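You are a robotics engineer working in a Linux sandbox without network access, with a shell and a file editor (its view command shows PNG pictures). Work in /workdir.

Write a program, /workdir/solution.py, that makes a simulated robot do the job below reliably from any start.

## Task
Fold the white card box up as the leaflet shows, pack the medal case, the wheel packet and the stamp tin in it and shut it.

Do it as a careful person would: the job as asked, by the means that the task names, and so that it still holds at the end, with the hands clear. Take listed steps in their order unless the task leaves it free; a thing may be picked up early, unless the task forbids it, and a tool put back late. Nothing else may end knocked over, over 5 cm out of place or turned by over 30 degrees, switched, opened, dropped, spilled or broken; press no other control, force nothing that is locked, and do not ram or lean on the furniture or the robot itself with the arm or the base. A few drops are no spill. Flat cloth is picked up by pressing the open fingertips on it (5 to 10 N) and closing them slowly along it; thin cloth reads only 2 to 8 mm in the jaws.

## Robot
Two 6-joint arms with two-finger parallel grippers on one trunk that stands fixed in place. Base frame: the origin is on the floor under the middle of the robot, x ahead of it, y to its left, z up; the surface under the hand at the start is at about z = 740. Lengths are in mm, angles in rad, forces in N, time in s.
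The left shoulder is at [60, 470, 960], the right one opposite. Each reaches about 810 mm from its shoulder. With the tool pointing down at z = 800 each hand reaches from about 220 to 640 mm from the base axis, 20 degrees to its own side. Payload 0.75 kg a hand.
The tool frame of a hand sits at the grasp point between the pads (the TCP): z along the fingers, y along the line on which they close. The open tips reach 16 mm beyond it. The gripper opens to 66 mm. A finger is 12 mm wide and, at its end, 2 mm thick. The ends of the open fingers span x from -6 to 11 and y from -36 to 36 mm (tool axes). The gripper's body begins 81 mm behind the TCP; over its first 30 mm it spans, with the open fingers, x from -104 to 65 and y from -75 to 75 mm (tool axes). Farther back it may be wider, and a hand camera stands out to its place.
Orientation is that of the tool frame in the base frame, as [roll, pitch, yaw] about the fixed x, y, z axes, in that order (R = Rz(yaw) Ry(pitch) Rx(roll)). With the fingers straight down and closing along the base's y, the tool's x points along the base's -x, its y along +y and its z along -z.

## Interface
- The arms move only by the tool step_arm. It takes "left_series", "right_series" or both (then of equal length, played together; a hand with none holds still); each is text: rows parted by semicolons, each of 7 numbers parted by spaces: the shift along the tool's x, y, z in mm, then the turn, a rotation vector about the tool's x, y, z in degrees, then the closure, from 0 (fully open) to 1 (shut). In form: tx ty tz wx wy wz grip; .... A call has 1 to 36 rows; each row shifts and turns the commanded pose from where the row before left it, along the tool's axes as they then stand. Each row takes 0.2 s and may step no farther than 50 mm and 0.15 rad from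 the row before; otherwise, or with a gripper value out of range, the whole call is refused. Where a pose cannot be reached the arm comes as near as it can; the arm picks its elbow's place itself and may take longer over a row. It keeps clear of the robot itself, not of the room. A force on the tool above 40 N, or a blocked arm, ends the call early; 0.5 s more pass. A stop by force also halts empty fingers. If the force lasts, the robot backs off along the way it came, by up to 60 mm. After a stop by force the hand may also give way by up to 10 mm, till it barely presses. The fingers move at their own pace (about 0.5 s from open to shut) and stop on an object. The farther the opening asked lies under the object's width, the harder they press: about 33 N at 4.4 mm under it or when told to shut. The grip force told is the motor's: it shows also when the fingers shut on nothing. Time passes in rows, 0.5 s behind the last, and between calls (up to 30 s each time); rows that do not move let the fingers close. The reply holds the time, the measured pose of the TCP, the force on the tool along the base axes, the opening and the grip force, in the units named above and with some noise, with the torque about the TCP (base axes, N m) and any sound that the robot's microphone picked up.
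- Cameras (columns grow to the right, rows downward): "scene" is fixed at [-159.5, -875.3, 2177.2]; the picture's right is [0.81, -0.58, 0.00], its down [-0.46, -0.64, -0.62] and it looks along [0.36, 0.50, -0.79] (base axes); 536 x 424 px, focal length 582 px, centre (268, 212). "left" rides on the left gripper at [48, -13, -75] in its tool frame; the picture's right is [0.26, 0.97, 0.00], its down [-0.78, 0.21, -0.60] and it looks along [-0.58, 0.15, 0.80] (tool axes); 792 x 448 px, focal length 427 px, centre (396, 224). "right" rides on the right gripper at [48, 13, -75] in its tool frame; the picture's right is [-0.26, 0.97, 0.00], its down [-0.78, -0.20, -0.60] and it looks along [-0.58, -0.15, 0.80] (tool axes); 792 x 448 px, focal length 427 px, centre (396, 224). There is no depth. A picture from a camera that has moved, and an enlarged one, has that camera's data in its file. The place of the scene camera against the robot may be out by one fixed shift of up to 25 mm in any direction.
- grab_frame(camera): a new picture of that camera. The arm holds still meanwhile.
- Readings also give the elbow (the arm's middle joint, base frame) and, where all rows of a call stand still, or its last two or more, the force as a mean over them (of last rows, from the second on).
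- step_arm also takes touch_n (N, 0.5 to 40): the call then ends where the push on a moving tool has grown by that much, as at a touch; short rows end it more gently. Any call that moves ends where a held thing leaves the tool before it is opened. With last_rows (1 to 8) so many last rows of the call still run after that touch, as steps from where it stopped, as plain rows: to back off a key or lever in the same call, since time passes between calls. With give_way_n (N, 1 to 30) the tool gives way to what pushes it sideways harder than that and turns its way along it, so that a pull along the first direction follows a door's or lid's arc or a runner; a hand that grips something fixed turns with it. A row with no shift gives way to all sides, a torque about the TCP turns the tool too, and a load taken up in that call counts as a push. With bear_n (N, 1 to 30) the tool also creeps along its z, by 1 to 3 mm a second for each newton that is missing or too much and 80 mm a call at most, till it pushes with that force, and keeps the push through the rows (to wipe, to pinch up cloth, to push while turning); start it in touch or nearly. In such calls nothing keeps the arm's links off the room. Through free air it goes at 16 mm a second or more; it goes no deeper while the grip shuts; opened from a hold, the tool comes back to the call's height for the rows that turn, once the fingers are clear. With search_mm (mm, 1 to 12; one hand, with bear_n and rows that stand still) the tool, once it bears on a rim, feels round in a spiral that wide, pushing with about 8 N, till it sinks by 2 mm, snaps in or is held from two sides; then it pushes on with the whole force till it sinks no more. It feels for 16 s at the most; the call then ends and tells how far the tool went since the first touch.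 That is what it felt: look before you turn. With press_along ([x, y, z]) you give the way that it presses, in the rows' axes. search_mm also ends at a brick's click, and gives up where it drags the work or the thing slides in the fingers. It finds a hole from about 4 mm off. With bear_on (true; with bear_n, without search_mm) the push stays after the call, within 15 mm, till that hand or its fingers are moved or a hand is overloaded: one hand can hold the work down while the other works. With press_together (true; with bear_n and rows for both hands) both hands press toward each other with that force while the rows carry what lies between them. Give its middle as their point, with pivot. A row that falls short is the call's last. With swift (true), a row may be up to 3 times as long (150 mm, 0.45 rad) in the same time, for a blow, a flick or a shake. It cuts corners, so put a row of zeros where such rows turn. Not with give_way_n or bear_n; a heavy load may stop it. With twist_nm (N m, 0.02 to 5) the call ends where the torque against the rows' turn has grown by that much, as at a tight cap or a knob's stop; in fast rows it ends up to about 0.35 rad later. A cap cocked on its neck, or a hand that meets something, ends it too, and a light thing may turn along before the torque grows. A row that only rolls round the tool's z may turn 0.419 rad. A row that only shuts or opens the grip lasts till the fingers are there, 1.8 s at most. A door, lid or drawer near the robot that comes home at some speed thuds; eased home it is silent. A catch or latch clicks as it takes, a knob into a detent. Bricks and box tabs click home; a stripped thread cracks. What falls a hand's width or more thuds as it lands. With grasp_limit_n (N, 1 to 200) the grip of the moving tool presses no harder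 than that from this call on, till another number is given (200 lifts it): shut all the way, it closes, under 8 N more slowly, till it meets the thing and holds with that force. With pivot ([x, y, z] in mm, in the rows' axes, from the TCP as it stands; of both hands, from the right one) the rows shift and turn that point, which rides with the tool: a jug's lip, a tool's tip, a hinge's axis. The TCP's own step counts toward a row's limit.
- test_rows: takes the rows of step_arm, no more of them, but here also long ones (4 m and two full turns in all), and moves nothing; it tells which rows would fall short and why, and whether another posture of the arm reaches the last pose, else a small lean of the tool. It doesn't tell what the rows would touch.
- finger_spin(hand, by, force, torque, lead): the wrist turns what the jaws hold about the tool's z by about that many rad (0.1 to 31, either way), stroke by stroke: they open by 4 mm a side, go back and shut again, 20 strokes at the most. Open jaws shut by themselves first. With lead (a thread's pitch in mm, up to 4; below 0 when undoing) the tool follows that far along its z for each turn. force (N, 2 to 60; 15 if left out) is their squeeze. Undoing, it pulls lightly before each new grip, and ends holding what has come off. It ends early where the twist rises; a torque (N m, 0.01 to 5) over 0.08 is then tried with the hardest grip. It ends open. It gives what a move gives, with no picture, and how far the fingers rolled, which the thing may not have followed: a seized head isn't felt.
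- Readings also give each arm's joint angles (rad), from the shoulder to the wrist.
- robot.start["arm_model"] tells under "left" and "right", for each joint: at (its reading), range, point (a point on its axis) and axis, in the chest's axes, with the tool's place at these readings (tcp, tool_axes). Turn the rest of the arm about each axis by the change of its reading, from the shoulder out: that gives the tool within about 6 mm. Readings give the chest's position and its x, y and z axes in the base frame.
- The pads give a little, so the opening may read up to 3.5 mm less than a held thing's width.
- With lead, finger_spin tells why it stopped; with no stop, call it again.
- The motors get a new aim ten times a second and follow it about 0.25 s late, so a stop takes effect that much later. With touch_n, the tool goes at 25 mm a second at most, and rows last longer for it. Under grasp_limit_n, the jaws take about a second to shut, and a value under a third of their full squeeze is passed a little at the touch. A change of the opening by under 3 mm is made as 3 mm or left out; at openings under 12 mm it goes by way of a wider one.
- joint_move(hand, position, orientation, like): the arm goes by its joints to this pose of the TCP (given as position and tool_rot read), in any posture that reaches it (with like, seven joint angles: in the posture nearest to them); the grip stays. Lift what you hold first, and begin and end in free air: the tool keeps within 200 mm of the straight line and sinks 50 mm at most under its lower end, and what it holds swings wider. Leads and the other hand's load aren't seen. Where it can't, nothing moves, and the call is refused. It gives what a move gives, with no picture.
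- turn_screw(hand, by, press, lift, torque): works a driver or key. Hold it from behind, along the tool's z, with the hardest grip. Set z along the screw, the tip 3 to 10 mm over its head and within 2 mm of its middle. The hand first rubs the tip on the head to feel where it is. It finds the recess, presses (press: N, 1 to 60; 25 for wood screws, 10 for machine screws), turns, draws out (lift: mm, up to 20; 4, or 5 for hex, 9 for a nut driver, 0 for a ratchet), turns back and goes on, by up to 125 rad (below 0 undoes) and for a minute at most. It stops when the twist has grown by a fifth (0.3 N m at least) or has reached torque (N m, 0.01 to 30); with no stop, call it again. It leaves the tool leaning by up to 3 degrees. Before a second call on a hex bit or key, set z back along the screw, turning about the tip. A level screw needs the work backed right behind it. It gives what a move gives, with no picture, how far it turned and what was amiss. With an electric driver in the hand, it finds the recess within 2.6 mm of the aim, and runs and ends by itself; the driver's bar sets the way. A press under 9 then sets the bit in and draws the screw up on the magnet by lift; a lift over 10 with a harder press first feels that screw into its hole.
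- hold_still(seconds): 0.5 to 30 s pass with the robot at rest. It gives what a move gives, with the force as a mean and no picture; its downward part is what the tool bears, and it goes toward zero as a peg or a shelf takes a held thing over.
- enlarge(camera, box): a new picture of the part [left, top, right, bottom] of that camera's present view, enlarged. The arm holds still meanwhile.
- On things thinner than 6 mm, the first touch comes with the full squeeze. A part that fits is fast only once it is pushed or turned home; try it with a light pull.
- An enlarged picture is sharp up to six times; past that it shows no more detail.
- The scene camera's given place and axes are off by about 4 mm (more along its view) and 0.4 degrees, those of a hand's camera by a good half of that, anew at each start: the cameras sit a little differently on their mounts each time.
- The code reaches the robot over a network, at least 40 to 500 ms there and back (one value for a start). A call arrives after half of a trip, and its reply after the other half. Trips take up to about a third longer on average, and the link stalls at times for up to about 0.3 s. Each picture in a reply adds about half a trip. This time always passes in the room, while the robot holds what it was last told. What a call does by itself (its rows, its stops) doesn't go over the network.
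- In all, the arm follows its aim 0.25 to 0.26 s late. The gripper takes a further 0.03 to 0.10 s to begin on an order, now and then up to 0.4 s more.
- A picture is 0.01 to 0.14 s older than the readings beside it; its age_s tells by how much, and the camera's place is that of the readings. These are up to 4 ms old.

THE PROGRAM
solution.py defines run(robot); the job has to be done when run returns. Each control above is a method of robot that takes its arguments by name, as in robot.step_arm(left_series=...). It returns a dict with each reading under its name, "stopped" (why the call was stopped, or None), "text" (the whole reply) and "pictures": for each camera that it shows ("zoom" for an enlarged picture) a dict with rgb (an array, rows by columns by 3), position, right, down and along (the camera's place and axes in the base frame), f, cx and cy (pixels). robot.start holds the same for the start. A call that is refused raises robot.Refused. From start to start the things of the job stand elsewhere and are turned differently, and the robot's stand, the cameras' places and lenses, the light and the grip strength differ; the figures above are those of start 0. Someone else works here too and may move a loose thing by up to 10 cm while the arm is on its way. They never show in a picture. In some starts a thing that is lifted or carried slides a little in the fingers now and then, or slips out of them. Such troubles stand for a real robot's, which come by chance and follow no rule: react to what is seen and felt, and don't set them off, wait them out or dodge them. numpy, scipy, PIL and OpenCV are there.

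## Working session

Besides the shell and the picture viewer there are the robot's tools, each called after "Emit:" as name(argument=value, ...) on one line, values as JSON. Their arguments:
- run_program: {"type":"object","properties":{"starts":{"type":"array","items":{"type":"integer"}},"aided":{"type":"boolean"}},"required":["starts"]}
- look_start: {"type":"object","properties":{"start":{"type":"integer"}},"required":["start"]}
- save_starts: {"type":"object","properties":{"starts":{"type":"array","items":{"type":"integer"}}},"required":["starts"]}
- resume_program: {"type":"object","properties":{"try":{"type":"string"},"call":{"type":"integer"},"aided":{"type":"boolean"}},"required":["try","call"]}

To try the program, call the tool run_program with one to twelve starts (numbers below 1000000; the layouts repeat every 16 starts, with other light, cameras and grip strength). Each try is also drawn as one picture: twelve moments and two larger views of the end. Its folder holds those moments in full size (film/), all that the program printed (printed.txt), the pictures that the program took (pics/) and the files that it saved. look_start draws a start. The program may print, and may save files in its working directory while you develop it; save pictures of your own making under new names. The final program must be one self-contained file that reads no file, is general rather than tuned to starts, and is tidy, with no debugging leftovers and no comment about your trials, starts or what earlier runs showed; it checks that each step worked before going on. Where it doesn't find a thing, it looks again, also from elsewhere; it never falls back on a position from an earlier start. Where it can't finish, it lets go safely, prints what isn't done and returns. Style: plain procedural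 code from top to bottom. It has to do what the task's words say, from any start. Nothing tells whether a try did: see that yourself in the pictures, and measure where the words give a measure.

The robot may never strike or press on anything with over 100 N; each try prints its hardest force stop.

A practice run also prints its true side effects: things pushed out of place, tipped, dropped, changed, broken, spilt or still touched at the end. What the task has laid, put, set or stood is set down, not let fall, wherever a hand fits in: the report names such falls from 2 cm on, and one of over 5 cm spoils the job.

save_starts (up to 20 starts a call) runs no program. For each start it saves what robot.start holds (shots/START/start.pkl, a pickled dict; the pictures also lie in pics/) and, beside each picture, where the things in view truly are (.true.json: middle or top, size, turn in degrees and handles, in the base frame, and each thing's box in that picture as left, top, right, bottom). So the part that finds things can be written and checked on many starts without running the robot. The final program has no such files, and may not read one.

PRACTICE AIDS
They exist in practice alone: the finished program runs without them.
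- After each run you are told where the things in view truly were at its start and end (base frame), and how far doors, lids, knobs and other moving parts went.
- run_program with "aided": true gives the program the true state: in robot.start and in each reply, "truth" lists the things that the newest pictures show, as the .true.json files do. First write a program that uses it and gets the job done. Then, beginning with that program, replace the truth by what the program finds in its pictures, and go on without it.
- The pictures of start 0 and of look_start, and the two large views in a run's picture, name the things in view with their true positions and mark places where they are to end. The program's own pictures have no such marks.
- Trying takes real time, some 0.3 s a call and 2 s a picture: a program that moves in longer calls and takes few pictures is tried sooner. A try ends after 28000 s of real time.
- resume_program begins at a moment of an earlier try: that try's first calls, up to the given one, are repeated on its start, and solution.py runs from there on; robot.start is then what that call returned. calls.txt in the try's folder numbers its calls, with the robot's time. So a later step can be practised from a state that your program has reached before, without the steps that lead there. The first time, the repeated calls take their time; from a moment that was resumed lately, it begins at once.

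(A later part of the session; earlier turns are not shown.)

```bash
cd /workdir; for r in 031 033 034 037; do echo ---- $r; awk '/^STATE=/{f=1;next} f' runs/${r}_start15/solution.py; done; echo; cat runs/038_start15/printed.txt; cat runs/039_start15/printed.txt; ls start0/pics; nproc; free -g
```

```text
---- 031
def side_try(s,N=14,tilt=6,Hf=18,op=30,top=135):
    name='side+' if s>0 else 'side-'
    cost,P,shift,T,grip=plan_raise(name,[(0,-45),(0,-20),(0,20),(0,45)],[vec(x*s,y,0) for x in(-45,-15) for y in(-55,-30,0,30,55)],state['folds'],tilt)
    H=other_hand(P); print(name,'cost %.1f'%cost,P,shift,np.round(T[:,2],2),grip[0],np.round(grip[1][:,2],2))
    _,n,along,L=crease(name)
    hold=lambda z=3,f=0,fx=0: hold_pose(grip,z,fx*n-f*UP)
    def flat(out,h,f=0,dn=0): return pad_at(outside(name,0,L+out,shift)[0]+h*UP,T,-n,op,-f*n-dn*UP)
    def arc(a,f,t):
        p,r,i=outside(name,a,L,shift); return pad_at(p,T,-n,op,-f*r+t*i)
    def arc2(a,f):
        p,r,i=outside(name,a,L,shift)
        p=p-9*UP if a<=90 else outside(name,a,L-9,shift)[0]
        if a<45: i=unit(i-r*(45-a)/30)
        return pad_at(p,T,-n,op,f*i), -f*i@n
    go(H,hold(70)); go(P,flat(5,70))
    both(6,**{H:[hold(14)],P:[flat(5,14)]}); print('  err',err(H),err(P)); trim(H,P)
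    both(3,**{H:[hold(8)],P:[flat(5,6)]}); print('  err',err(H),err(P)); trim(H,P)
    both(3,**{H:[hold(),hold(3,Hf)],P:[flat(5,0),flat(5,0,0,9)]}); o='  dn %s'%err(P)
    both(3,**{H:[hold(3,Hf,N*.5)],P:[flat(0,0,N,8)]}); o+=' in %s'%err(P)
    move(P,flat(0,0,N,4),flat(0,0,N,0),step=3); o+=' un %s'%err(P)
    for a in(8,16,24,32,40):
        move(P,arc(a,N,min(a*.3,6)),step=3); o+=' %d:%s'%(a,truth()[1].get(name))
    both(3,**{H:[hold(3,Hf)],P:[arc(a,0,0),flat(6,28),flat(6,4)]})
    print(o,'rest',truth()[1].get(name),true_box()); o='  '
    move(P,flat(6,2),flat(0,2),step=3)
    for a in(20,35,50,65,80,95,110,125,top):
        pose,fx=arc2(a,9); both(3,**{H:[hold(3,Hf,fx*.6)],P:[pose]}); o+=' %d:%s %s'%(a,truth()[1].get(name),err(P))
    both(3,**{H:[hold(3,Hf)],P:[arc2(a,0)[0] for a in(top,120,105,90,80)]})
    print(o,'rest',truth()[1].get(name),true_box())
    both(6,**{H:[hold(),hold(100)],P:[flat(-25,45),flat(-25,100)]})
    cheat()
def run(robot):
    load(robot)
    side_try(-1); save('a')
    side_try(1); save('b')
---- 033
def over(name,tops,targets,spots,F,low=60,Hf=14):
    t0=time.time(); a0=state['folds'].get(name,0)
    cost,P,tg,T,grip=plan_push(name,[a0,(a0+145)/2,145],targets,spots,state['folds'])
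    H=other_hand(P); print(name,'cost %.1f'%cost,P,tg,np.round(T[:,2],2),grip[0],np.round(grip[1][:,2],2),round(time.time()-t0,1))
    hold=lambda z=3,f=0,fx=NO_PUSH: hold_pose(grip,z,fx-f*UP)
    def arc(a,f=0,up=0):
        p,i=face_point({**state['folds'],name:a},name,tg); return poke(p+up*UP,i,T,f)
    go(H,hold(100)); go(P,arc(a0-25,0,70))
    both(6,**{H:[hold(10)],P:[arc(a0-25,0,20)]}); trim(H,P)
    both(3,**{H:[hold(),hold(3,Hf)],P:[arc(a0-25)]}); a=a0
    par=PANELS[name][0]
    for top in tops:
        o='  '
        for b in np.linspace(a,top,4)[1:]:
            move(P,*[arc(c,F) for c in np.linspace(a,b,4)],step=4); a=b; o+=' %d:%s/%s %s'%(b,truth()[1].get(name),truth()[1].get(par),err(P))
        move(P,*[arc(c,0) for c in np.linspace(top,low,8)],step=5); a=low; print(o,'rest %s/%s'%(truth()[1].get(name),truth()[1].get(par)),true_box())
    both(6,**{H:[hold(),hold(100)],P:[arc(low,0,70)]})
    cheat()
def run(robot):
    load(robot)
    over('side-',[148],[(-126,y) for y in(-40,0,40)],[vec(x,y,0) for x in(45,15) for y in(-55,0,55)],6); save('a')
    spots=[vec(x,y,0) for x in(-35,0,35) for y in(0,55,105,160)]
    over('front ear+',[130,150],[(120,-110)],spots,2)
    over('front ear-',[140,160],[(-120,-110)],spots,2); save('b')
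    snap(130,(0,-40,0))
---- 034
def over(name,tops,targets,spots,F,low=55,Hf=14):
    t0=time.time(); a0=state['folds'].get(name,0)
    cost,P,tg,T,grip=plan_push(name,[a0,(a0+145)/2,145],targets,spots,state['folds'])
    H=other_hand(P); print(name,'cost %.1f'%cost,P,tg,np.round(T[:,2],2),grip[0],np.round(grip[1][:,2],2),round(time.time()-t0,1))
    hold=lambda z=3,f=0,fx=NO_PUSH: hold_pose(grip,z,fx-f*UP)
    def arc(a,f=0,up=0):
        p,i,_=poke({**state['folds'],name:a},name,tg,T); return at(p+up*UP,T,0,f*i)
    go(H,hold(100)); go(P,arc(a0-12,0,80))
    both(6,**{H:[hold(10)],P:[arc(a0-12,0,20)]}); trim(H,P)
    both(3,**{H:[hold(),hold(3,Hf)],P:[arc(a0-12)]}); a=a0
    par=PANELS[name][0]
    for top in tops:
        o='  '
        for b in np.linspace(a,top,4)[1:]:
            move(P,*[arc(c,F) for c in np.linspace(a,b,4)],step=4); a=b; o+=' %d:%s/%s %s'%(b,truth()[1].get(name),truth()[1].get(par),err(P))
        move(P,*[arc(c,0) for c in np.linspace(top,low,8)],step=5); a=low; print(o,'rest %s/%s'%(truth()[1].get(name),truth()[1].get(par)),true_box())
    both(6,**{H:[hold(),hold(100)],P:[arc(low,0,80)]})
    cheat()
def run(robot):
    load(robot)
    slide(vec(405,-10,0),[(0,vec(0,0,0)),(1,vec(0,60,0))]); print(state['box'][:2],np.degrees(state['box'][2])); cheat(); save('a')
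    spots=[vec(x,y,0) for x in(-35,0,35) for y in(0,55,105,160)]
    over('front ear+',[130,150],[(97,-128)],spots,1)
    over('front ear-',[140,160],[(-97,-128)],spots,1); save('b')
    snap(130,(0,-40,0))
---- 037
def ff(*names): f=truth()[1]; return '/'.join('%.0f'%f[n] if n in f else '?' for n in names)
def run(robot):
    load(robot); state['box']=state['box']+vec(2,-5.4,-.01); P,H='right','left'; n=-Y; op=30; c=vec(0,-133,1.5); L=49.8; N=8
    W=('front','top','inner'); E=('side+','side-','front ear+','front ear-')
    def tool(t): return axes(lean(t,Y),Y)
    T=tool(6)
    def out(a,r):
        a=np.radians(a); rad,i=np.cos(a)*n+np.sin(a)*UP,np.cos(a)*UP-np.sin(a)*n; return c+r*rad-1.5*i,rad,i
    def flat(o,h,f=0,dn=0): return pad_at(out(0,L+o)[0]+h*UP,T,-n,op,-f*n-dn*UP)
    def arc(a,f,t): p,r,i=out(a,L); return pad_at(p,T,-n,op,-f*r+t*i)
    def arc2(a,f):
        p,r,i=out(a,L); p=p-9*UP if a<=90 else out(a,L-9)[0]+(a-90)/90*4*UP
        if a<45: i=unit(i-r*(45-a)/30)
        return pad_at(p,T,-n,op,f*i)
    sw=judge(P,[(pad_at(vec(0,-83,25),tool(0),Y,66),[]),(pad_at(vec(0,-83,40),tool(45),Y,66),[])])[1]
    cost,grip,_=choose_hold(H,[(0,vec(0,y,0)) for y in(40,60)],standing(state['folds']),sw); print(cost,grip[0],grip[1][:,2])
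    hold=lambda z=3,f=0,fx=0: hold_pose(grip,z,fx*n-f*UP); Hf=16
    go(H,hold(90)); go(P,flat(10,70))
    both(6,**{H:[hold(12)],P:[flat(10,12)]}); trim(H,P)
    both(3,**{H:[hold(),hold(3,Hf)],P:[flat(10,0),flat(10,0,0,9)]}); o='  dn %s'%err(P)
    take_view(P); o+=' op %s'%state['reply'][P+'_opening']
    both(3,**{H:[hold(3,Hf,6)],P:[flat(0,0,12,7)]}); o+=' in %s'%err(P); take_view(P)
    both(3,**{H:[hold(3,Hf,N*.5)],P:[flat(0,0,N,4),flat(0,0,N,0)]}); o+=' un %s'%err(P)
    for a in(10,25,40,55,70,85):
        move(P,arc(a,N-a/25,min(a*.15,3)),step=3); o+=' %d:%s'%(a,ff(*W))
    both(3,**{H:[hold(3,Hf)],P:[arc(a,0,0),flat(-20,50),flat(6,40),flat(6,4)]})
    print(o,'rest',ff(*W),true_box()); o='  '
    move(P,flat(6,2),flat(0,4),step=3)
    for a in(40,65,90,115,140,165):
        move(P,arc2(a,4),step=3); o+=' %d:%s %s'%(a,ff(*W),err(P))
    move(P,*[arc2(a,0) for a in(165,140,115,90,70)],flat(-10,45),flat(-10,90),step=4)
    print(o,'rest',ff(*W),ff(*E),true_box()); save('a'); snap(110,(0,-60,0))

dn [ 3.5 -0.3 -1.2] in [ 0.1  2.5 -0.7] 4/72/1 15/72/1 10:19/72/1 20:20/72/1 30:25/72/1
 35:30/72/1,80/79/84/86 [-4.5  7.4 -0.7] 50:40/72/1,80/79/84/86 [-4.   3.3 -1.7] 65:49/72/1,81/79/84/86 [-3.2 -1.7 -4.6] 80:79/71/1,81/79/90/92 [-3.3  2.2 -2. ] 92:91/65/1,82/80/104/107 [-2.2 -0.  -1.3]
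saved a 654.5
43 45 48 93/64/1 82/81/112/109 [0.3 0.8 2.5] 48.8 0.9
42 25 44 92/68/3 83/82/107/109 [-1.3 -0.8  1.1] 43.0 0.0
38 10 40 91/81/9 88/88/110/111 [-0.2  0.2  4.7] 41.6 4.5
30 4 36 91/80/19 90/91/110/111 [ 0.7  1.7 12. ] 39.4 11.5
24 0 30 91/76/30 92/92/109/109 [ 1.7  2.9 17.9] 36.0 17.5
20 -3 18 91/70/41 92/92/107/108 [ 1.8  8.1 21.6] 34.8 25.8
20 -3 4 89/94/66 91/90/90/90 [ 4.6  1.9 19.1] 12.4 25.9
89/94/66
52/76/34 86/84/84/86 (array([414.,  -4.]), 18.0)
saved b 673.0
91/74/11 86/86/108/111 [-0.6 -0.1  2.3]
12 5 91/87/8 91/91/110/111 [0.1 0.2 2.6] 49.0 2.7 [-11 -11  11]
24 5 91/86/14 92/92/109/110 [0.4 1.1 7. ] 47.6 5.2 [-15 -13  14]
24 10 91/85/15 92/92/109/110 [0.5 1.2 6.6] 47.4 4.9 [-13 -11  20]
24 15 91/85/17 92/92/109/109 [0.2 1.2 6.5] 47.2 4.2 [-2 -5 24]
24 20 91/84/19 92/92/108/108 [0.4 1.1 5.6] 47.2 3.7 [-12 -11  26]
36 5 91/76/33 92/92/106/106 [0.4 2.1 9.4] 45.2 9.2 [-14 -12  18]
36 10 91/75/36 92/92/105/105 [0.6 2.1 8.2] 44.8 8.6 [-5 -6 20]
36 15 91/72/44 92/92/104/104 [0.8 1.3 5.5] 43.6 4.4 [-12 -10  22]
36 20 88/97/35 90/90/90/90 [-10.7  -0.4 -20. ] 42.8 1.7 [3 2 4]
  !stop t=672 stopped in row 1 (right hand): the held thing left the tool; the commanded pose is now the measured one [('r', array([4, 2, 0]))]
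48 5 88/97/38 90/90/90/90 [ 0. -0.  0.] 40.4 2.2 [4 2 0]
60 5 86/62/83 90/90/89/89 [-3.9  1.8 -2.6] 32.8 15.5 [-17 -12  -1]
72 5 86/59/87 90/90/89/89 [-3.2  5.   1.7] 31.6 27.2 [-12  -7   2]
86/58/88 90/90/89/89 [-3.5 13.3  4.4] 31.6 , 16.68, -6.84]
right_ft_torque: [-0.06, 0.41, 0.0]
right_opening: 31.6
right_finger_force: 26.7
right_joint angles: [0.86, 0.923, 0.0, 1.073, -0.079, 1.138, 0.564]
right_elbow: [240.0, -262.0, 1094.0]
chest position: [0.0, -0.0, 960.0]
chest axes: [[1.0, 0.0, 0.0], [0.0, 1.0, 0.0], [0.0, 0.0, 1.0]]
  !stop t=681 stopped in row 9 (right hand): the force on the tool passed its limit at 40 N (the readings are from after the stop); the commanded pose is now the measured one [('r', array([ 4,  3, -2]))]
87/46/103 90/90/89/89 (array([416.,  -9.]), 18.0)
saved b 681.4
000_left.json
000_left.png
000_right.json
000_right.png
000_scene.json
000_scene.png
2
               total        used        free      shared  buff/cache   available
Mem:               3           0           3           0           0           3
Swap:              0           0           0
```

View /workdir/start0/pics/000_scene.png

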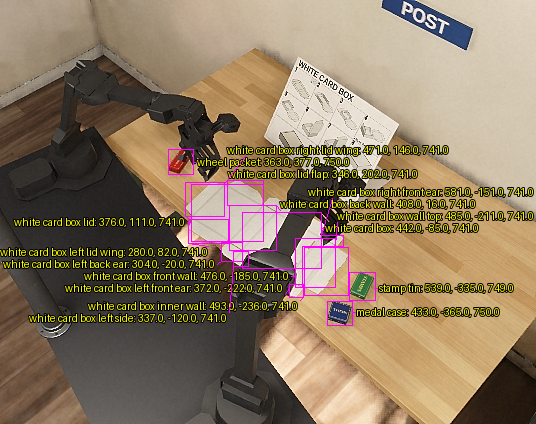

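```bash
cd /workdir/dev; cat >> dbg.py <<'E'
def ff(*names): f=truth()[1]; return '/'.join('%.0f'%f[n] if n in f else '?' for n in names)
W=('front','top','inner'); E=('side+','side-','front ear+','front ear-')
def opn(h): return '%.1f/%.0fN'%(state['reply'][h+'_opening'],state['reply'][h+'_finger_force'])
E
cat > x1.py <<'E'
def run(robot):
    load(robot); P,H='right','left'
    def tool(t): return axes(lean(t,Y),Y)
    def low(y,z,t,op,fy=0,fz=0): return pad_at(vec(0,y,z),tool(t),Y,op,vec(0,fy,fz))
    for z,t,op,fz in((43,45,48,0),(42,25,44,-2),(38,10,40,-4),(30,4,36,-5),(22,0,33,-4),(22,-3,18,-2),(22,-3,2,0),(22,0,32,-3),(20,0,32,-3),(20,-2,20,0),(20,-2,0,0)):
        move(P,low(-82,z,t,op,4 if op>25 else 1,fz),step=3); print(z,t,op,ff(*W),ff(*E),err(P),opn(P))
    still(1); print(ff(*W),opn(P)); take_view(P); save('a')
    move(P,low(-82,20,0,24),step=3); print(ff(*W),opn(P)); move(P,low(-92,22,0,40),low(-92,90,0,40)); print(ff(*W),ff(*E),true_box()); snap(110,(0,-60,0)); save('b')
E
./mk.sh x1.py 038 a; python3 dry.py
```

```text
dry ok 19.8resume 038_start15 ['212', '654.5', 's', 'step_arm'] 654.5
```

Emit:
resume_program(try="038_start15", call=212, aided=true)

```text
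start 15: the program ran to its end; ended at 684 s after 16 calls; force stops 1, the hardest at 40 N; side effects: none; picture: runs/040_start15/film.png
truly, at the start (base frame, mm): white card box middle [417.0, 15.0, 741.0], turned 21.0 degrees; medal case middle [570.0, -329.0, 750.0], turned -107.0 degrees; white card box inside top [416.0, 17.0, 743.0], turned 21.0 degrees; wheel packet middle [283.0, 394.0, 750.0], turned -119.0 degrees; stamp tin middle [459.0, -278.0, 749.0], turned -36.0 degrees; white card box back wall middle [379.0, 114.0, 741.0], turned to -0.0 degrees (shut 90.0, open 0.0); white card box left back ear middle [276.0, 73.0, 741.0], turned to 0.0 degrees (shut 90.0, open 0.0); white card box left front ear middle [353.0, -125.0, 741.0], turned to -0.0 degrees (shut 90.0, open 0.0); white card box lid middle [342.0, 207.0, 741.0], turned to 0.0 degrees (shut 90.0, open 0.0); white card box left lid wing middle [248.0, 174.0, 741.0], turned to 0.0 degrees (shut 90.0, open 0.0); white card box left side middle [314.0, -25.0, 741.0], turned to 0.0 degrees (shut 90.0, open 0.0); white card box front wall middle [455.0, -83.0, 741.0], turned to -0.0 degrees (shut 90.0, open 0.0); white card box right back ear middle [482.0, 153.0, 741.0], turned to 0.0 degrees (shut 90.0, open 0.0); white card box wall top middle [465.0, -109.0, 741.0], turned to -0.0 degrees (shut 90.0, open 0.0); white card box inner wall middle [475.0, -134.0, 741.0], turned to 0.0 degrees (shut 90.0, open 0.0); white card box right lid wing middle [435.0, 247.0, 741.0], turned to 0.0 degrees (shut 90.0, open 0.0)
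truly, at the end (base frame, mm): white card box middle [411.0, 5.0, 742.0], turned 18.0 degrees; medal case middle [570.0, -329.0, 750.0], turned -107.0 degrees; white card box inside top [410.0, 7.0, 743.0], turned 18.0 degrees; wheel packet middle [283.0, 394.0, 750.0], turned -119.0 degrees; stamp tin middle [459.0, -278.0, 749.0], turned -36.0 degrees; white card box back wall middle [377.0, 105.0, 741.0], turned to -0.0 degrees (shut 90.0, open 0.0); white card box inner wall middle [437.0, -75.0, 792.0], turned to 33.2 degrees (shut 90.0, open 0.0); white card box wall top middle [445.0, -98.0, 782.0], turned to 75.9 degrees (shut 90.0, open 0.0); white card box front wall middle [441.0, -86.0, 761.0], turned to 52.1 degrees (shut 90.0, open 0.0); white card box right back ear middle [466.0, 134.0, 765.0], turned to -11.1 degrees (shut 90.0, open 0.0); white card box right side middle [494.0, 33.0, 766.0], turned to 85.8 degrees (shut 90.0, open 0.0); white card box left front ear middle [379.0, -90.0, 768.0], turned to 85.7 degrees (shut 90.0, open 0.0); white card box left back ear middle [289.0, 75.0, 765.0], turned to -9.1 degrees (shut 90.0, open 0.0); white card box left side middle [326.0, -23.0, 766.0], turned to 84.0 degrees (shut 90.0, open 0.0); white card box lid middle [345.0, 201.0, 741.0], turned to 0.0 degrees (shut 90.0, open 0.0); white card box right lid wing middle [440.0, 235.0, 742.0], turned to 0.0 degrees (shut 90.0, open 0.0)
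truly, parts that move: white card box back wall turns from 90 (shut) to 0 (open) degrees: -0 at the start, -0 to 3.4 on the way, -0 at the end; white card box left back ear turns from 90 (shut) to 0 (open) degrees: 0 at the start, -9.1 to 0 on the way, -9.1 at the end; white card box left front ear turns from 90 (shut) to 0 (open) degrees: -0 at the start, -0 to 85.7 on the way, 85.7 at the end; white card box lid turns from 90 (shut) to 0 (open) degrees: 0 at the start, 0 to 0 on the way, 0 at the end; white card box left lid wing turns from 90 (shut) to 0 (open) degrees: 0 at the start, 0 to 0 on the way, 0 at the end; white card box left side turns from 90 (shut) to 0 (open) degrees: 0 at the start, 0 to 91.7 on the way, 84 at the end; white card box front wall turns from 90 (shut) to 0 (open) degrees: -0 at the start, -0 to 92.8 on the way, 52.1 at the end; white card box right back ear turns from 90 (shut) to 0 (open) degrees: 0 at the start, -11.1 to 0 on the way, -11.1 at the end
43 45 48 93/64/1 82/81/?/? [1.  0.9 2.3] 48.6/1N
42 25 44 92/69/3 83/82/?/? [-1.4  0.3  1. ] 45.6/0N
38 10 40 91/82/9 88/88/?/? [-0.6  0.3  4.1] 41.6/5N
30 4 36 91/80/19 90/91/?/? [ 0.2  1.7 11.6] 39.6/12N
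  !stop t=664 stopped in row 4 (right hand): the force on the tool passed its limit at 40 N (the readings are from after the stop); the commanded pose is now the measured one [('r', array([10,  7,  2]))]
22 0 33 90/82/23 88/92/?/? [ 0. -0.  0.] 42.0/10N
22 -3 18 90/82/25 88/92/?/? [ 6.6  7.3 24.3] 24.2/18N
22 -3 2 86/92/10 89/91/?/? [10.3  8.9 28.2] 2.8/3N
22 0 32 87/94/23 90/91/?/? [ 4.1 12.9 16.4] 32.6/1N
20 0 32 87/94/24 90/92/?/? [ 4.  12.9 17.5] 32.6/1N
  !stop t=673 stopped in row 2 (right hand): the held thing left the tool; the commanded pose is now the measured one [('r', array([-3, -1,  2]))]
20 -2 20 88/98/44 90/91/?/? [ 0. -0. -0.] 19.2/6N
20 -2 0 89/97/62 90/91/?/? [ 2.8 20.8 16.5] 13.2/30N
89/97/62 13.2/30N
saved a 678.1
88/96/44 23.8/0N
52/76/33 86/84/?/? (array([411.,   5.]), 18.0)
saved b 683.5
```

```bash
cd /workdir/dev; cat > x1.py <<'E'
def run(robot):
    load(robot); P,H='right','left'
    state['box']=vec(411+1.3,5-5.4,np.radians(17.9)-.01)
    def tool(t): return axes(lean(t,Y),Y)
    def low(y,z,t,op,fy=0,fz=0): return pad_at(vec(0,y,z),tool(t),Y,op,vec(0,fy,fz))
    move(P,low(-112,90,0,66),low(-112,70,0,66)); trim(P); print(err(P))
    move(P,low(-120,70,20,66),low(-118,30,25,66)); print(ff(*W),err(P))
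    for y,z,t,op,fz in((-100,33,25,66,0),(-83,36,20,60,0),(-83,32,10,46,-2),(-83,26,3,38,-3),(-83,20,0,33,-3),(-83,16,0,26,-3),(-83,14,0,20,0),(-83,14,0,12,0),(-83,14,0,0,0)):
        move(P,low(y,z,t,op,3 if op>25 else 0,fz),step=3); print(z,t,op,ff(*W),ff(*E),err(P),opn(P))
    still(1); print(ff(*W),opn(P)); take_view(P); save('a')
    move(P,low(-86,14,0,24),step=3); print(ff(*W),opn(P)); move(P,low(-92,22,0,40),low(-92,90,0,40)); print(ff(*W),ff(*E),true_box()); snap(110,(0,-60,0)); save('b')
E
./mk.sh x1.py 040 b; python3 dry.py
```

```text
dry ok 20.0resume 040_start15 ['227', '683.5', 's', 'step_arm'] 683.5
```

Emit:
resume_program(try="040_start15", call=227, aided=true)

```text
start 15: the program ran to its end; ended at 709 s after 16 calls; force stops 1, the hardest at 40 N; side effects: sale box is still touched; sale box front is still touched; sale box roll is still touched; sale box inner is still touched; picture: runs/041_start15/film.png
truly, at the start (base frame, mm): white card box middle [417.0, 15.0, 741.0], turned 21.0 degrees; medal case middle [570.0, -329.0, 750.0], turned -107.0 degrees; white card box inside top [416.0, 17.0, 743.0], turned 21.0 degrees; wheel packet middle [283.0, 394.0, 750.0], turned -119.0 degrees; stamp tin middle [459.0, -278.0, 749.0], turned -36.0 degrees; white card box back wall middle [379.0, 114.0, 741.0], turned to -0.0 degrees (shut 90.0, open 0.0); white card box left back ear middle [276.0, 73.0, 741.0], turned to 0.0 degrees (shut 90.0, open 0.0); white card box left front ear middle [353.0, -125.0, 741.0], turned to -0.0 degrees (shut 90.0, open 0.0); white card box lid middle [342.0, 207.0, 741.0], turned to 0.0 degrees (shut 90.0, open 0.0); white card box left lid wing middle [248.0, 174.0,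 741.0], turned to 0.0 degrees (shut 90.0, open 0.0); white card box left side middle [314.0, -25.0, 741.0], turned to 0.0 degrees (shut 90.0, open 0.0); white card box front wall middle [455.0, -83.0, 741.0], turned to -0.0 degrees (shut 90.0, open 0.0); white card box right back ear middle [482.0, 153.0, 741.0], turned to 0.0 degrees (shut 90.0, open 0.0); white card box wall top middle [465.0, -109.0, 741.0], turned to -0.0 degrees (shut 90.0, open 0.0); white card box inner wall middle [475.0, -134.0, 741.0], turned to 0.0 degrees (shut 90.0, open 0.0); white card box right lid wing middle [435.0, 247.0, 741.0], turned to 0.0 degrees (shut 90.0, open 0.0)
truly, at the end (base frame, mm): white card box middle [408.0, 11.0, 762.0], turned 18.0 degrees; medal case middle [570.0, -329.0, 750.0], turned -107.0 degrees; white card box inside top [408.0, 13.0, 763.0], turned 18.0 degrees; wheel packet middle [283.0, 394.0, 750.0], turned -119.0 degrees; stamp tin middle [459.0, -278.0, 749.0], turned -36.0 degrees; white card box inner wall middle [431.0, -62.0, 827.0], turned to 89.6 degrees (shut 90.0, open 0.0); white card box wall top middle [438.0, -84.0, 825.0], turned to 28.3 degrees (shut 90.0, open 0.0); white card box front wall middle [435.0, -75.0, 800.0], turned to 54.3 degrees (shut 90.0, open 0.0); white card box back wall middle [377.0, 110.0, 744.0], turned to 5.8 degrees (shut 90.0, open 0.0); white card box left front ear middle [375.0, -77.0, 802.0], turned to 86.9 degrees (shut 90.0, open 0.0); white card box left side middle [324.0, -11.0, 786.0], turned to 89.1 degrees (shut 90.0, open 0.0); white card box right side middle [490.0, 41.0, 786.0], turned to 89.1 degrees (shut 90.0, open 0.0); white card box left back ear middle [289.0, 86.0, 765.0],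 turned to -8.7 degrees (shut 90.0, open 0.0); white card box lid middle [347.0, 206.0, 742.0], turned to 5.0 degrees (shut 90.0, open 0.0); white card box left lid wing middle [250.0, 179.0, 742.0], turned to 0.0 degrees (shut 90.0, open 0.0); white card box right lid wing middle [442.0, 239.0, 742.0], turned to 0.0 degrees (shut 90.0, open 0.0)
truly, parts that move: white card box back wall turns from 90 (shut) to 0 (open) degrees: -0 at the start, -0.4 to 5.8 on the way, 5.8 at the end; white card box left back ear turns from 90 (shut) to 0 (open) degrees: 0 at the start, -9.1 to 0 on the way, -8.7 at the end; white card box left front ear turns from 90 (shut) to 0 (open) degrees: -0 at the start, -0 to 86.9 on the way, 86.9 at the end; white card box lid turns from 90 (shut) to 0 (open) degrees: 0 at the start, 0 to 5 on the way, 5 at the end; white card box left lid wing turns from 90 (shut) to 0 (open) degrees: 0 at the start, 0 to 0 on the way, 0 at the end; white card box left side turns from 90 (shut) to 0 (open) degrees: 0 at the start, 0 to 91.7 on the way, 89.1 at the end; white card box front wall turns from 90 (shut) to 0 (open) degrees: -0 at the start, -0 to 92.8 on the way, 54.3 at the end; white card box right back ear turns from 90 (shut) to 0 (open) degrees: 0 at the start, -11.1 to 0 on the way, -10.1 at the end
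[ 2.5  3.8 12.6]
52/76/33 [-0.2  0.9  0.9]
33 25 66 58/73/33 85/83/?/? [-2.4  7.6  1.5] 65.8/0N
36 20 60 60/72/32 85/83/?/? [-1.3  6.9  0.1] 60.2/0N
32 10 46 59/55/58 86/85/?/? [-2.9 13.   4.9] 50.0/22N
26 3 38 61/44/76 89/89/?/? [-2.5 16.6 11.4] 48.2/24N
20 0 33 61/44/77 90/90/?/? [-2.3 18.9 17.2] 48.0/23N
16 0 26 61/42/79 90/90/?/? [-1.8 22.4 20.9] 47.6/29N
14 0 20 61/42/80 90/90/?/? [-1.7 25.1 23. ] 47.6/29N
14 0 12 61/40/82 90/90/?/? [-1.5 28.  23.2] 47.4/28N
14 0 0 60/39/83 90/90/?/? [-1.6 32.4 23. ] 47.2/28N
60/36/85 47.0/27N
saved a 703.3
60/34/88 46.8/26N
54/28/90 89/89/?/? (array([408.,  11.]), 18.0)
saved b 708.3
```

```bash
cd /workdir/dev; ls ../runs/041_start15/pics ../runs/041_start15/film; python3 sheet.py 041 _ 2 700
```

```text
../runs/041_start15/film:
00_653s.png
01_653s.png
02_653s.png
03_688s.png
04_688s.png
05_688s.png
06_688s.png
07_688s.png
08_688s.png
09_709s.png
10_709s.png
11_709s.png

../runs/041_start15/pics:
298_right.json
298_right.png
301_zoom.json
301_zoom.png
2 (1400, 553)
```

View /workdir/pics/s.png

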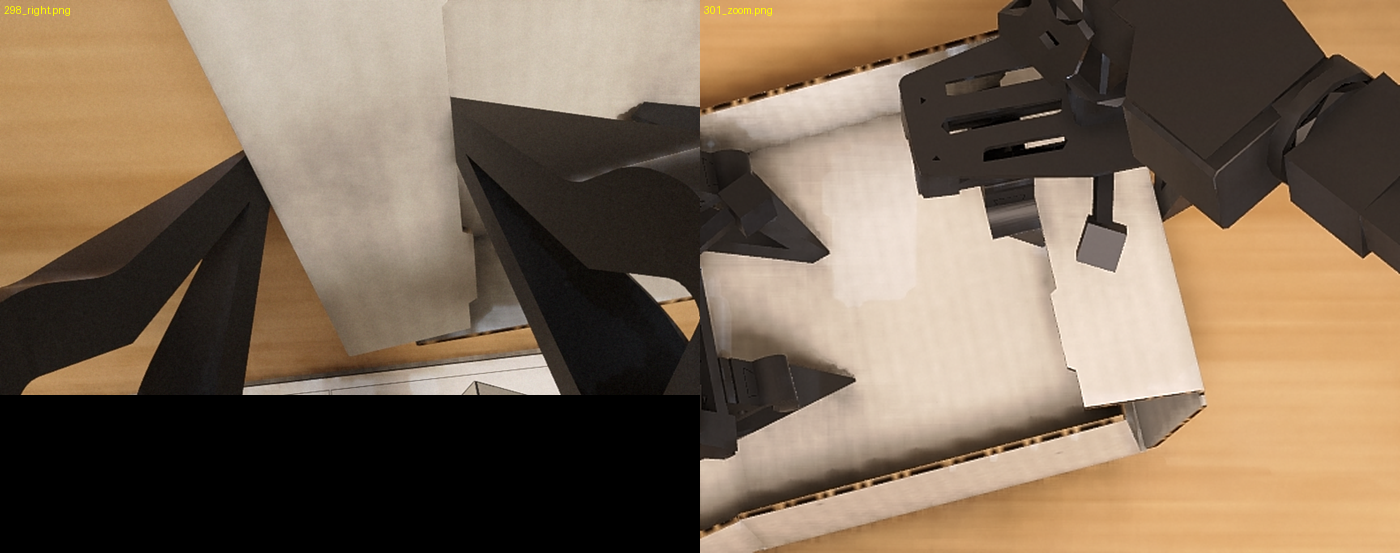

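```bash
cd /workdir/dev; cat > x1.py <<'E'
def over(name,tops,targets,spots,F,low=75,Hf=14):
    t0=time.time(); a0=state['folds'].get(name,0)
    cost,P,tg,T,grip=plan_push(name,[a0,(a0+145)/2,160],targets,spots,state['folds'])
    H=other_hand(P); print(name,'cost %.1f'%cost,P,tg,np.round(T[:,2],2),grip[0],np.round(grip[1][:,2],2),round(time.time()-t0,1))
    hold=lambda z=3,f=0,fx=NO_PUSH: hold_pose(grip,z,fx-f*UP)
    def arc(a,f=0,up=0):
        p,i,_=poke({**state['folds'],name:a},name,tg,T); return at(p+up*UP,T,0,f*i)
    go(H,hold(100)); go(P,arc(a0-12,0,80))
    both(6,**{H:[hold(10)],P:[arc(a0-12,0,20)]}); trim(H,P)
    both(3,**{H:[hold(),hold(3,Hf)],P:[arc(a0-12)]}); a=a0; s=name[-1]
    for top in tops:
        o='  '
        for b in np.linspace(a,top,4)[1:]:
            move(P,*[arc(c,F) for c in np.linspace(a,b,4)],step=4); a=b; o+=' %d:%s %s'%(b,ff(name,'front ear'+s,'back ear'+s,'front','back'),err(P))
        move(P,*[arc(c,0) for c in np.linspace(top,low,8)],step=5); a=low; print(o,'rest',ff(name,'front ear'+s,'back ear'+s,'front','back'),true_box())
    both(6,**{H:[hold(),hold(100)],P:[arc(low,0,80)]})
    cheat()
def run(robot):
    load(robot); cheat()
    over('side-',[155,165,175],[(-126,y) for y in(-40,0,40)],[vec(x,y,0) for x in(45,15) for y in(-55,0,55)],6); save('a')
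E
./mk.sh x1.py 034 a; python3 dry.py
```

```text
dry ok 61.199999999999996resume 034_start15 ['143', '460.7', 's', 'step_arm'] 460.7
```

Emit:
resume_program(try="034_start15", call=143, aided=true)

```text
start 15: the program ran to its end; ended at 531 s after 21 calls; force stops 0; side effects: none; picture: runs/042_start15/film.png
truly, at the start (base frame, mm): white card box middle [417.0, 15.0, 741.0], turned 21.0 degrees; medal case middle [570.0, -329.0, 750.0], turned -107.0 degrees; white card box inside top [416.0, 17.0, 743.0], turned 21.0 degrees; wheel packet middle [283.0, 394.0, 750.0], turned -119.0 degrees; stamp tin middle [459.0, -278.0, 749.0], turned -36.0 degrees; white card box back wall middle [379.0, 114.0, 741.0], turned to -0.0 degrees (shut 90.0, open 0.0); white card box left back ear middle [276.0, 73.0, 741.0], turned to 0.0 degrees (shut 90.0, open 0.0); white card box left front ear middle [353.0, -125.0, 741.0], turned to -0.0 degrees (shut 90.0, open 0.0); white card box lid middle [342.0, 207.0, 741.0], turned to 0.0 degrees (shut 90.0, open 0.0); white card box left lid wing middle [248.0, 174.0, 741.0], turned to 0.0 degrees (shut 90.0, open 0.0); white card box left side middle [314.0, -25.0, 741.0], turned to 0.0 degrees (shut 90.0, open 0.0); white card box front wall middle [455.0, -83.0, 741.0], turned to -0.0 degrees (shut 90.0, open 0.0); white card box right back ear middle [482.0, 153.0, 741.0], turned to 0.0 degrees (shut 90.0, open 0.0); white card box wall top middle [465.0, -109.0, 741.0], turned to -0.0 degrees (shut 90.0, open 0.0); white card box inner wall middle [475.0, -134.0, 741.0], turned to 0.0 degrees (shut 90.0, open 0.0); white card box right lid wing middle [435.0, 247.0, 741.0], turned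 to 0.0 degrees (shut 90.0, open 0.0)
truly, at the end (base frame, mm): white card box middle [407.0, -3.0, 742.0], turned 18.0 degrees; medal case middle [570.0, -329.0, 750.0], turned -107.0 degrees; white card box inside top [407.0, -1.0, 743.0], turned 18.0 degrees; wheel packet middle [283.0, 394.0, 750.0], turned -119.0 degrees; stamp tin middle [459.0, -278.0, 749.0], turned -36.0 degrees; white card box lid flap middle [316.0, 286.0, 741.0], turned to 0.0 degrees (shut 90.0, open 0.0); white card box right lid wing middle [440.0, 227.0, 742.0], turned to 0.2 degrees (shut 90.0, open 0.0); white card box lid middle [345.0, 194.0, 741.0], turned to 0.0 degrees (shut 90.0, open 0.0); white card box left lid wing middle [248.0, 167.0, 742.0], turned to 0.0 degrees (shut 90.0, open 0.0); white card box left front ear middle [343.0, -134.0, 763.0], turned to -17.9 degrees (shut 90.0, open 0.0); white card box inner wall middle [455.0, -155.0, 742.0], turned to -0.0 degrees (shut 90.0, open 0.0); white card box right back ear middle [465.0, 125.0, 765.0], turned to -11.1 degrees (shut 90.0, open 0.0); white card box wall top middle [447.0, -130.0, 742.0], turned to -0.0 degrees (shut 90.0, open 0.0); white card box back wall middle [375.0, 98.0, 742.0], turned to -0.0 degrees (shut 90.0, open 0.0); white card box front wall middle [439.0, -103.0, 742.0], turned to 0.2 degrees (shut 90.0, open 0.0)
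truly, parts that move: white card box back wall turns from 90 (shut) to 0 (open) degrees: -0 at the start, -0 to -0 on the way, -0 at the end; white card box left back ear turns from 90 (shut) to 0 (open) degrees: 0 at the start, -33.6 to 0 on the way, -19.5 at the end; white card box left front ear turns from 90 (shut) to 0 (open) degrees: -0 at the start, -33.6 to -0 on the way, -17.9 at the end; white card box lid turns from 90 (shut) to 0 (open) degrees: 0 at the start, 0 to 0 on the way, 0 at the end; white card box left lid wing turns from 90 (shut) to 0 (open) degrees: 0 at the start, 0 to 0 on the way, 0 at the end; white card box left side turns from 90 (shut) to 0 (open) degrees: 0 at the start, 0 to 148.9 on the way, 75.8 at the end; white card box front wall turns from 90 (shut) to 0 (open) degrees: -0 at the start, -0 to 0.2 on the way, 0.2 at the end; white card box right back ear turns from 90 (shut) to 0 (open) degrees: 0 at the start, -11.1 to 0 on the way, -11.1 at the end
  (side-~67)  (side+~74)  box [413.  -9.] 16 back ear+=-11 back ear-=-10 front ear+=-11 front ear-=-10 side+=85 side-=80
side- cost 12.3 left (-126, 40) [-0.22 -0.13 -0.97] [ 15. -55.   0.] [ 0.    0.64 -0.77] 2.4
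   105:121/-10/-10/0/0 [17.5  3.3  0.1] 130:137/-10/-10/0/0 [15.7  3.4  0.5] 155:149/-34/-34/0/0 [8.9 3.1 6.7] rest 78/-23/-23/0/0 (array([412.,  -4.]), 17.0)
   105:79/-23/-23/0/0 [25.5  4.5  0.7] 135:79/-23/-23/0/0 [17.8  6.4 -2.9] 165:79/-23/-23/0/0 [ 8.1  5.2 -5.2] rest 77/-22/-23/0/0 (array([411.,  -4.]), 17.0)
   108:78/-22/-23/0/0 [26.5  4.4 -0.4] 141:78/-22/-23/0/0 [16.4  6.7 -5.1] 175:78/-22/-23/0/0 [ 5.1  4.3 -3.6] rest 77/-22/-23/0/0 (array([411.,  -4.]), 17.0)
  (side-~61)  (side+~74)  box [408.  -8.] 17 back ear+=-11 back ear-=-23 front ear+=-11 front ear-=-18 side+=85 side-=77
saved a 530.2
```

```bash
cd /workdir/dev; cat > x_lib.py <<'E'
def over(name,tops,targets,spots,F,low=55,Hf=14):
    t0=time.time(); a0=state['folds'].get(name,0)
    cost,P,tg,T,grip=plan_push(name,[a0,(a0+tops[-1])/2,tops[-1]],targets,spots,state['folds'])
    H=other_hand(P); print(name,'cost %.1f'%cost,P,tg,np.round(T[:,2],2),grip[0],np.round(grip[1][:,2],2),round(time.time()-t0,1))
    hold=lambda z=3,f=0,fx=NO_PUSH: hold_pose(grip,z,fx-f*UP)
    def arc(a,f=0,up=0):
        p,i,_=poke({**state['folds'],name:a},name,tg,T); return at(p+up*UP,T,0,f*i)
    go(H,hold(100)); go(P,arc(a0-12,0,80))
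    both(6,**{H:[hold(10)],P:[arc(a0-12,0,20)]}); trim(H,P)
    both(3,**{H:[hold(),hold(3,Hf)],P:[arc(a0-12)]}); a=a0
    par=PANELS[name][0]
    for top in tops:
        o='  '
        for b in np.linspace(a,top,4)[1:]:
            move(P,*[arc(c,F) for c in np.linspace(a,b,4)],step=4); a=b; o+=' %d:%s'%(b,ff(name,par))
        move(P,*[arc(c,0) for c in np.linspace(top,low,8)],step=5); a=low; print(o,'rest',ff(name,par),true_box())
    both(6,**{H:[hold(),hold(100)],P:[arc(low,0,80)]})
    cheat()
def tool(t): return axes(lean(t,Y),Y)
def low(y,z,t,op,fy=0,fz=0): return pad_at(vec(0,y,z),tool(t),Y,op,vec(0,fy,fz))
def front_hold(H,P):
    sw=judge(P,[(pad_at(vec(0,-83,25),tool(0),Y,66),[]),(pad_at(vec(0,-83,40),tool(45),Y,66),[])])[1]
    cost,grip,_=choose_hold(H,[(0,vec(0,y,0)) for y in(40,60)],standing(state['folds']),sw); state['grip']=grip
def hold(z=3,f=0,fx=0): return hold_pose(state['grip'],z,-fx*Y-f*UP)
def out(c,a,r):
    a=np.radians(a); rad,i=-np.cos(a)*Y+np.sin(a)*UP,np.cos(a)*UP+np.sin(a)*Y; return vec(0,c,1.5)+r*rad-1.5*i,rad,i
def precrease(P='right',H='left',top=165,Hf=16):
    op=30; L=49.8; N=8; T=tool(6); c=-133
    def flat(o,h,f=0,dn=0): return pad_at(out(c,0,L+o)[0]+h*UP,T,Y,op,f*Y-dn*UP)
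    def arc(a,f,t): p,r,i=out(c,a,L); return pad_at(p,T,Y,op,-f*r+t*i)
    def arc2(a,f):
        p,r,i=out(c,a,L); p=p-9*UP if a<=90 else out(c,a,L-9)[0]+(a-90)/90*4*UP
        if a<45: i=unit(i-r*(45-a)/30)
        return pad_at(p,T,Y,op,f*i)
    front_hold(H,P)
    go(H,hold(90)); go(P,flat(10,70))
    both(6,**{H:[hold(12)],P:[flat(10,12)]}); trim(H,P)
    both(3,**{H:[hold(),hold(3,Hf)],P:[flat(10,0),flat(10,0,0,9)]}); o='  dn %s'%err(P)
    both(3,**{H:[hold(3,Hf,6)],P:[flat(0,0,12,7)]}); o+=' in %s'%err(P)
    both(3,**{H:[hold(3,Hf,N*.5)],P:[flat(0,0,N,4),flat(0,0,N,0)]}); o+=' un %s'%err(P)
    move(P,*[arc(a,N-a/25,min(a*.15,3)) for a in(10,25,40,55,70,85)],step=3); o+=' '+ff(*W); a=85
    both(3,**{H:[hold(3,Hf)],P:[arc(a,0,0),flat(-20,50),flat(6,40),flat(6,4)]})
    o+=' rest '+ff(*W)
    move(P,flat(6,2),flat(0,4),step=3)
    move(P,*[arc2(a,4) for a in np.linspace(40,top,6)],step=3); o+=' %s %s'%(ff(*W),err(P))
    move(P,*[arc2(a,0) for a in np.linspace(top,70,5)],flat(-10,45),flat(-10,90),step=4)
    print(o,'rest',ff(*W),ff(*E),true_box())
def raise_front(P='right',H='left',Hf=16):
    L=49.5
    def arc(a,r,f,t): p,rad,i=out(-81.5,a,r); return pad_at(p,tool(45),Y,66,-f*rad+t*i)
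    move(P,low(-160,110,6,66),low(-175,70,45,66),low(-142,30,45,66),low(-142,8,45,66)); trim(P)
    move(P,low(-142,1.4,45,66),low(-142,1.4,45,66,0,-8),step=3); o='dn %s'%err(P)
    both(3,**{H:[hold(3,Hf,6)],P:[low(-131,1.4,45,66,12,-6)]}); o+=' in %s %s'%(err(P),ff(*W))
    move(P,low(-131,1.4,45,66,12,0),*[arc(a,L,12-a/5,4) for a in(10,20,30)],step=3); print(o,ff(*W)); o=''
    for a,r in((35,42),(50,40),(65,40),(80,40),(92,41)): move(P,arc(a,r,0,6),step=3); o+=' %d:%s,%s'%(a,ff(*W),ff(*E))
    print(o,true_box())
E
cat x_lib.py > x1.py; cat >> x1.py <<'E'
def run(robot):
    load(robot); cheat()
    spots=[vec(x,y,0) for x in(-35,0,35) for y in(0,55,105,160)]
    over('front ear+',[118],[(97,-128)],spots,1,low=45)
    over('front ear-',[118],[(-97,-128)],spots,1,low=45); save('a')
    precrease(); save('b')
    raise_front(); save('c'); snap(110,(0,-60,0))
E
./mk.sh x1.py 034 a; python3 dry.py
```

```text
dry ok 149.60000000000002resume 034_start15 ['143', '460.7', 's', 'step_arm'] 460.7
```

Emit:
resume_program(try="034_start15", call=143, aided=true)

```text
start 15: the program ran to its end; ended at 625 s after 47 calls; force stops 0; side effects: sale box is still touched; picture: runs/043_start15/film.png
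truly, at the start (base frame, mm): white card box middle [417.0, 15.0, 741.0], turned 21.0 degrees; medal case middle [570.0, -329.0, 750.0], turned -107.0 degrees; white card box inside top [416.0, 17.0, 743.0], turned 21.0 degrees; wheel packet middle [283.0, 394.0, 750.0], turned -119.0 degrees; stamp tin middle [459.0, -278.0, 749.0], turned -36.0 degrees; white card box back wall middle [379.0, 114.0, 741.0], turned to -0.0 degrees (shut 90.0, open 0.0); white card box left back ear middle [276.0, 73.0, 741.0], turned to 0.0 degrees (shut 90.0, open 0.0); white card box left front ear middle [353.0, -125.0, 741.0], turned to -0.0 degrees (shut 90.0, open 0.0); white card box lid middle [342.0, 207.0, 741.0], turned to 0.0 degrees (shut 90.0, open 0.0); white card box left lid wing middle [248.0, 174.0, 741.0], turned to 0.0 degrees (shut 90.0, open 0.0); white card box left side middle [314.0, -25.0, 741.0], turned to 0.0 degrees (shut 90.0, open 0.0); white card box front wall middle [455.0, -83.0, 741.0], turned to -0.0 degrees (shut 90.0, open 0.0); white card box right back ear middle [482.0, 153.0, 741.0], turned to 0.0 degrees (shut 90.0, open 0.0); white card box wall top middle [465.0, -109.0, 741.0], turned to -0.0 degrees (shut 90.0, open 0.0); white card box inner wall middle [475.0, -134.0, 741.0], turned to 0.0 degrees (shut 90.0, open 0.0); white card box right lid wing middle [435.0, 247.0, 741.0], turned to 0.0 degrees (shut 90.0, open 0.0)
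truly, at the end (base frame, mm): white card box middle [413.0, -5.0, 741.0], turned 17.0 degrees; medal case middle [570.0, -329.0, 750.0], turned -107.0 degrees; white card box inside top [413.0, -3.0, 743.0], turned 17.0 degrees; wheel packet middle [283.0, 394.0, 750.0], turned -119.0 degrees; stamp tin middle [459.0, -278.0, 749.0], turned -36.0 degrees; white card box back wall middle [382.0, 96.0, 742.0], turned to 0.0 degrees (shut 90.0, open 0.0); white card box left front ear middle [378.0, -112.0, 770.0], turned to 60.8 degrees (shut 90.0, open 0.0); white card box front wall middle [445.0, -106.0, 742.0], turned to 0.0 degrees (shut 90.0, open 0.0); white card box right front ear middle [502.0, -74.0, 769.0], turned to 62.0 degrees (shut 90.0, open 0.0); white card box right back ear middle [474.0, 123.0, 764.0], turned to -11.1 degrees (shut 90.0, open 0.0); white card box left back ear middle [291.0, 68.0, 764.0], turned to -9.5 degrees (shut 90.0, open 0.0); white card box left side middle [326.0, -31.0, 765.0], turned to 79.0 degrees (shut 90.0, open 0.0); white card box right side middle [499.0, 22.0, 765.0], turned to 81.7 degrees (shut 90.0, open 0.0); white card box wall top middle [453.0, -132.0, 742.0], turned to -0.1 degrees (shut 90.0, open 0.0); white card box inner wall middle [461.0, -158.0, 742.0], turned to 0.2 degrees (shut 90.0, open 0.0); white card box lid middle [353.0, 193.0, 742.0], turned to -0.0 degrees (shut 90.0, open 0.0)
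truly, parts that move: white card box back wall turns from 90 (shut) to 0 (open) degrees: -0 at the start, -0 to -0 on the way, 0 at the end; white card box left back ear turns from 90 (shut) to 0 (open) degrees: 0 at the start, -9.5 to 0 on the way, -9.5 at the end; white card box left front ear turns from 90 (shut) to 0 (open) degrees: -0 at the start, -9.5 to 118.9 on the way, 60.8 at the end; white card box lid turns from 90 (shut) to 0 (open) degrees: 0 at the start, 0 to 0 on the way, -0 at the end; white card box left lid wing turns from 90 (shut) to 0 (open) degrees: 0 at the start, 0 to 0 on the way, 0 at the end; white card box left side turns from 90 (shut) to 0 (open) degrees: 0 at the start, 0 to 80.6 on the way, 79 at the end; white card box front wall turns from 90 (shut) to 0 (open) degrees: -0 at the start, -0 to 0.7 on the way, 0 at the end; white card box right back ear turns from 90 (shut) to 0 (open) degrees: 0 at the start, -11.1 to 0 on the way, -11.1 at the end
  (side-~67)  (side+~74)  box [413.  -9.] 16 back ear+=-11 back ear-=-10 front ear+=-11 front ear-=-10 side+=85 side-=80
front ear+ cost 20.4 right (97, -128) [ 0.42  0.24 -0.87] [-35.  55.   0.] [ 0.15 -0.09 -0.98] 1.4
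   31:20/91 74:75/92 118:121/82 rest 62/82 (array([413.,  -4.]), 17.0)
  (side-~67)  (side+~67)  box [413.  -9.] 16 back ear+=-11 back ear-=-10 front ear+=62 front ear-=-10 side+=82 side-=80
front ear- cost 9.2 right (-97, -128) [ 0.    0.68 -0.73] [35.  0.  0.] [ 0.21 -0.37 -0.91] 1.7
   33:31/80 75:74/81 118:119/79 rest 61/79 (array([412.,  -4.]), 17.0)
  (side+~67)  box [413.  -9.] 16 back ear+=-11 back ear-=-10 front ear+=62 front ear-=61 side+=82 side-=79
saved a 553.6
  dn [-3.9 -0.8 -0.6] in [-2.2  1.  -0.7] un [-2.1  0.6 -0.8] 1/-0/-0 rest 1/-0/-0 1/-0/-0 [-1.6  1.1 -4.9] rest 1/-0/-0 82/79/62/61 (array([413.,  -4.]), 17.0)
saved b 605.9
dn [ 4.1 -0.2  1.3] in [ 4.1 -4.   1.3] -0/-0/0 0/-0/0
 35:0/-0/0,82/79/62/61 50:0/-0/0,82/79/62/61 65:0/-0/0,82/79/62/61 80:0/-0/0,82/79/62/61 92:0/-0/0,82/79/62/61 (array([413.,  -5.]), 17.0)
saved c 624.9
```

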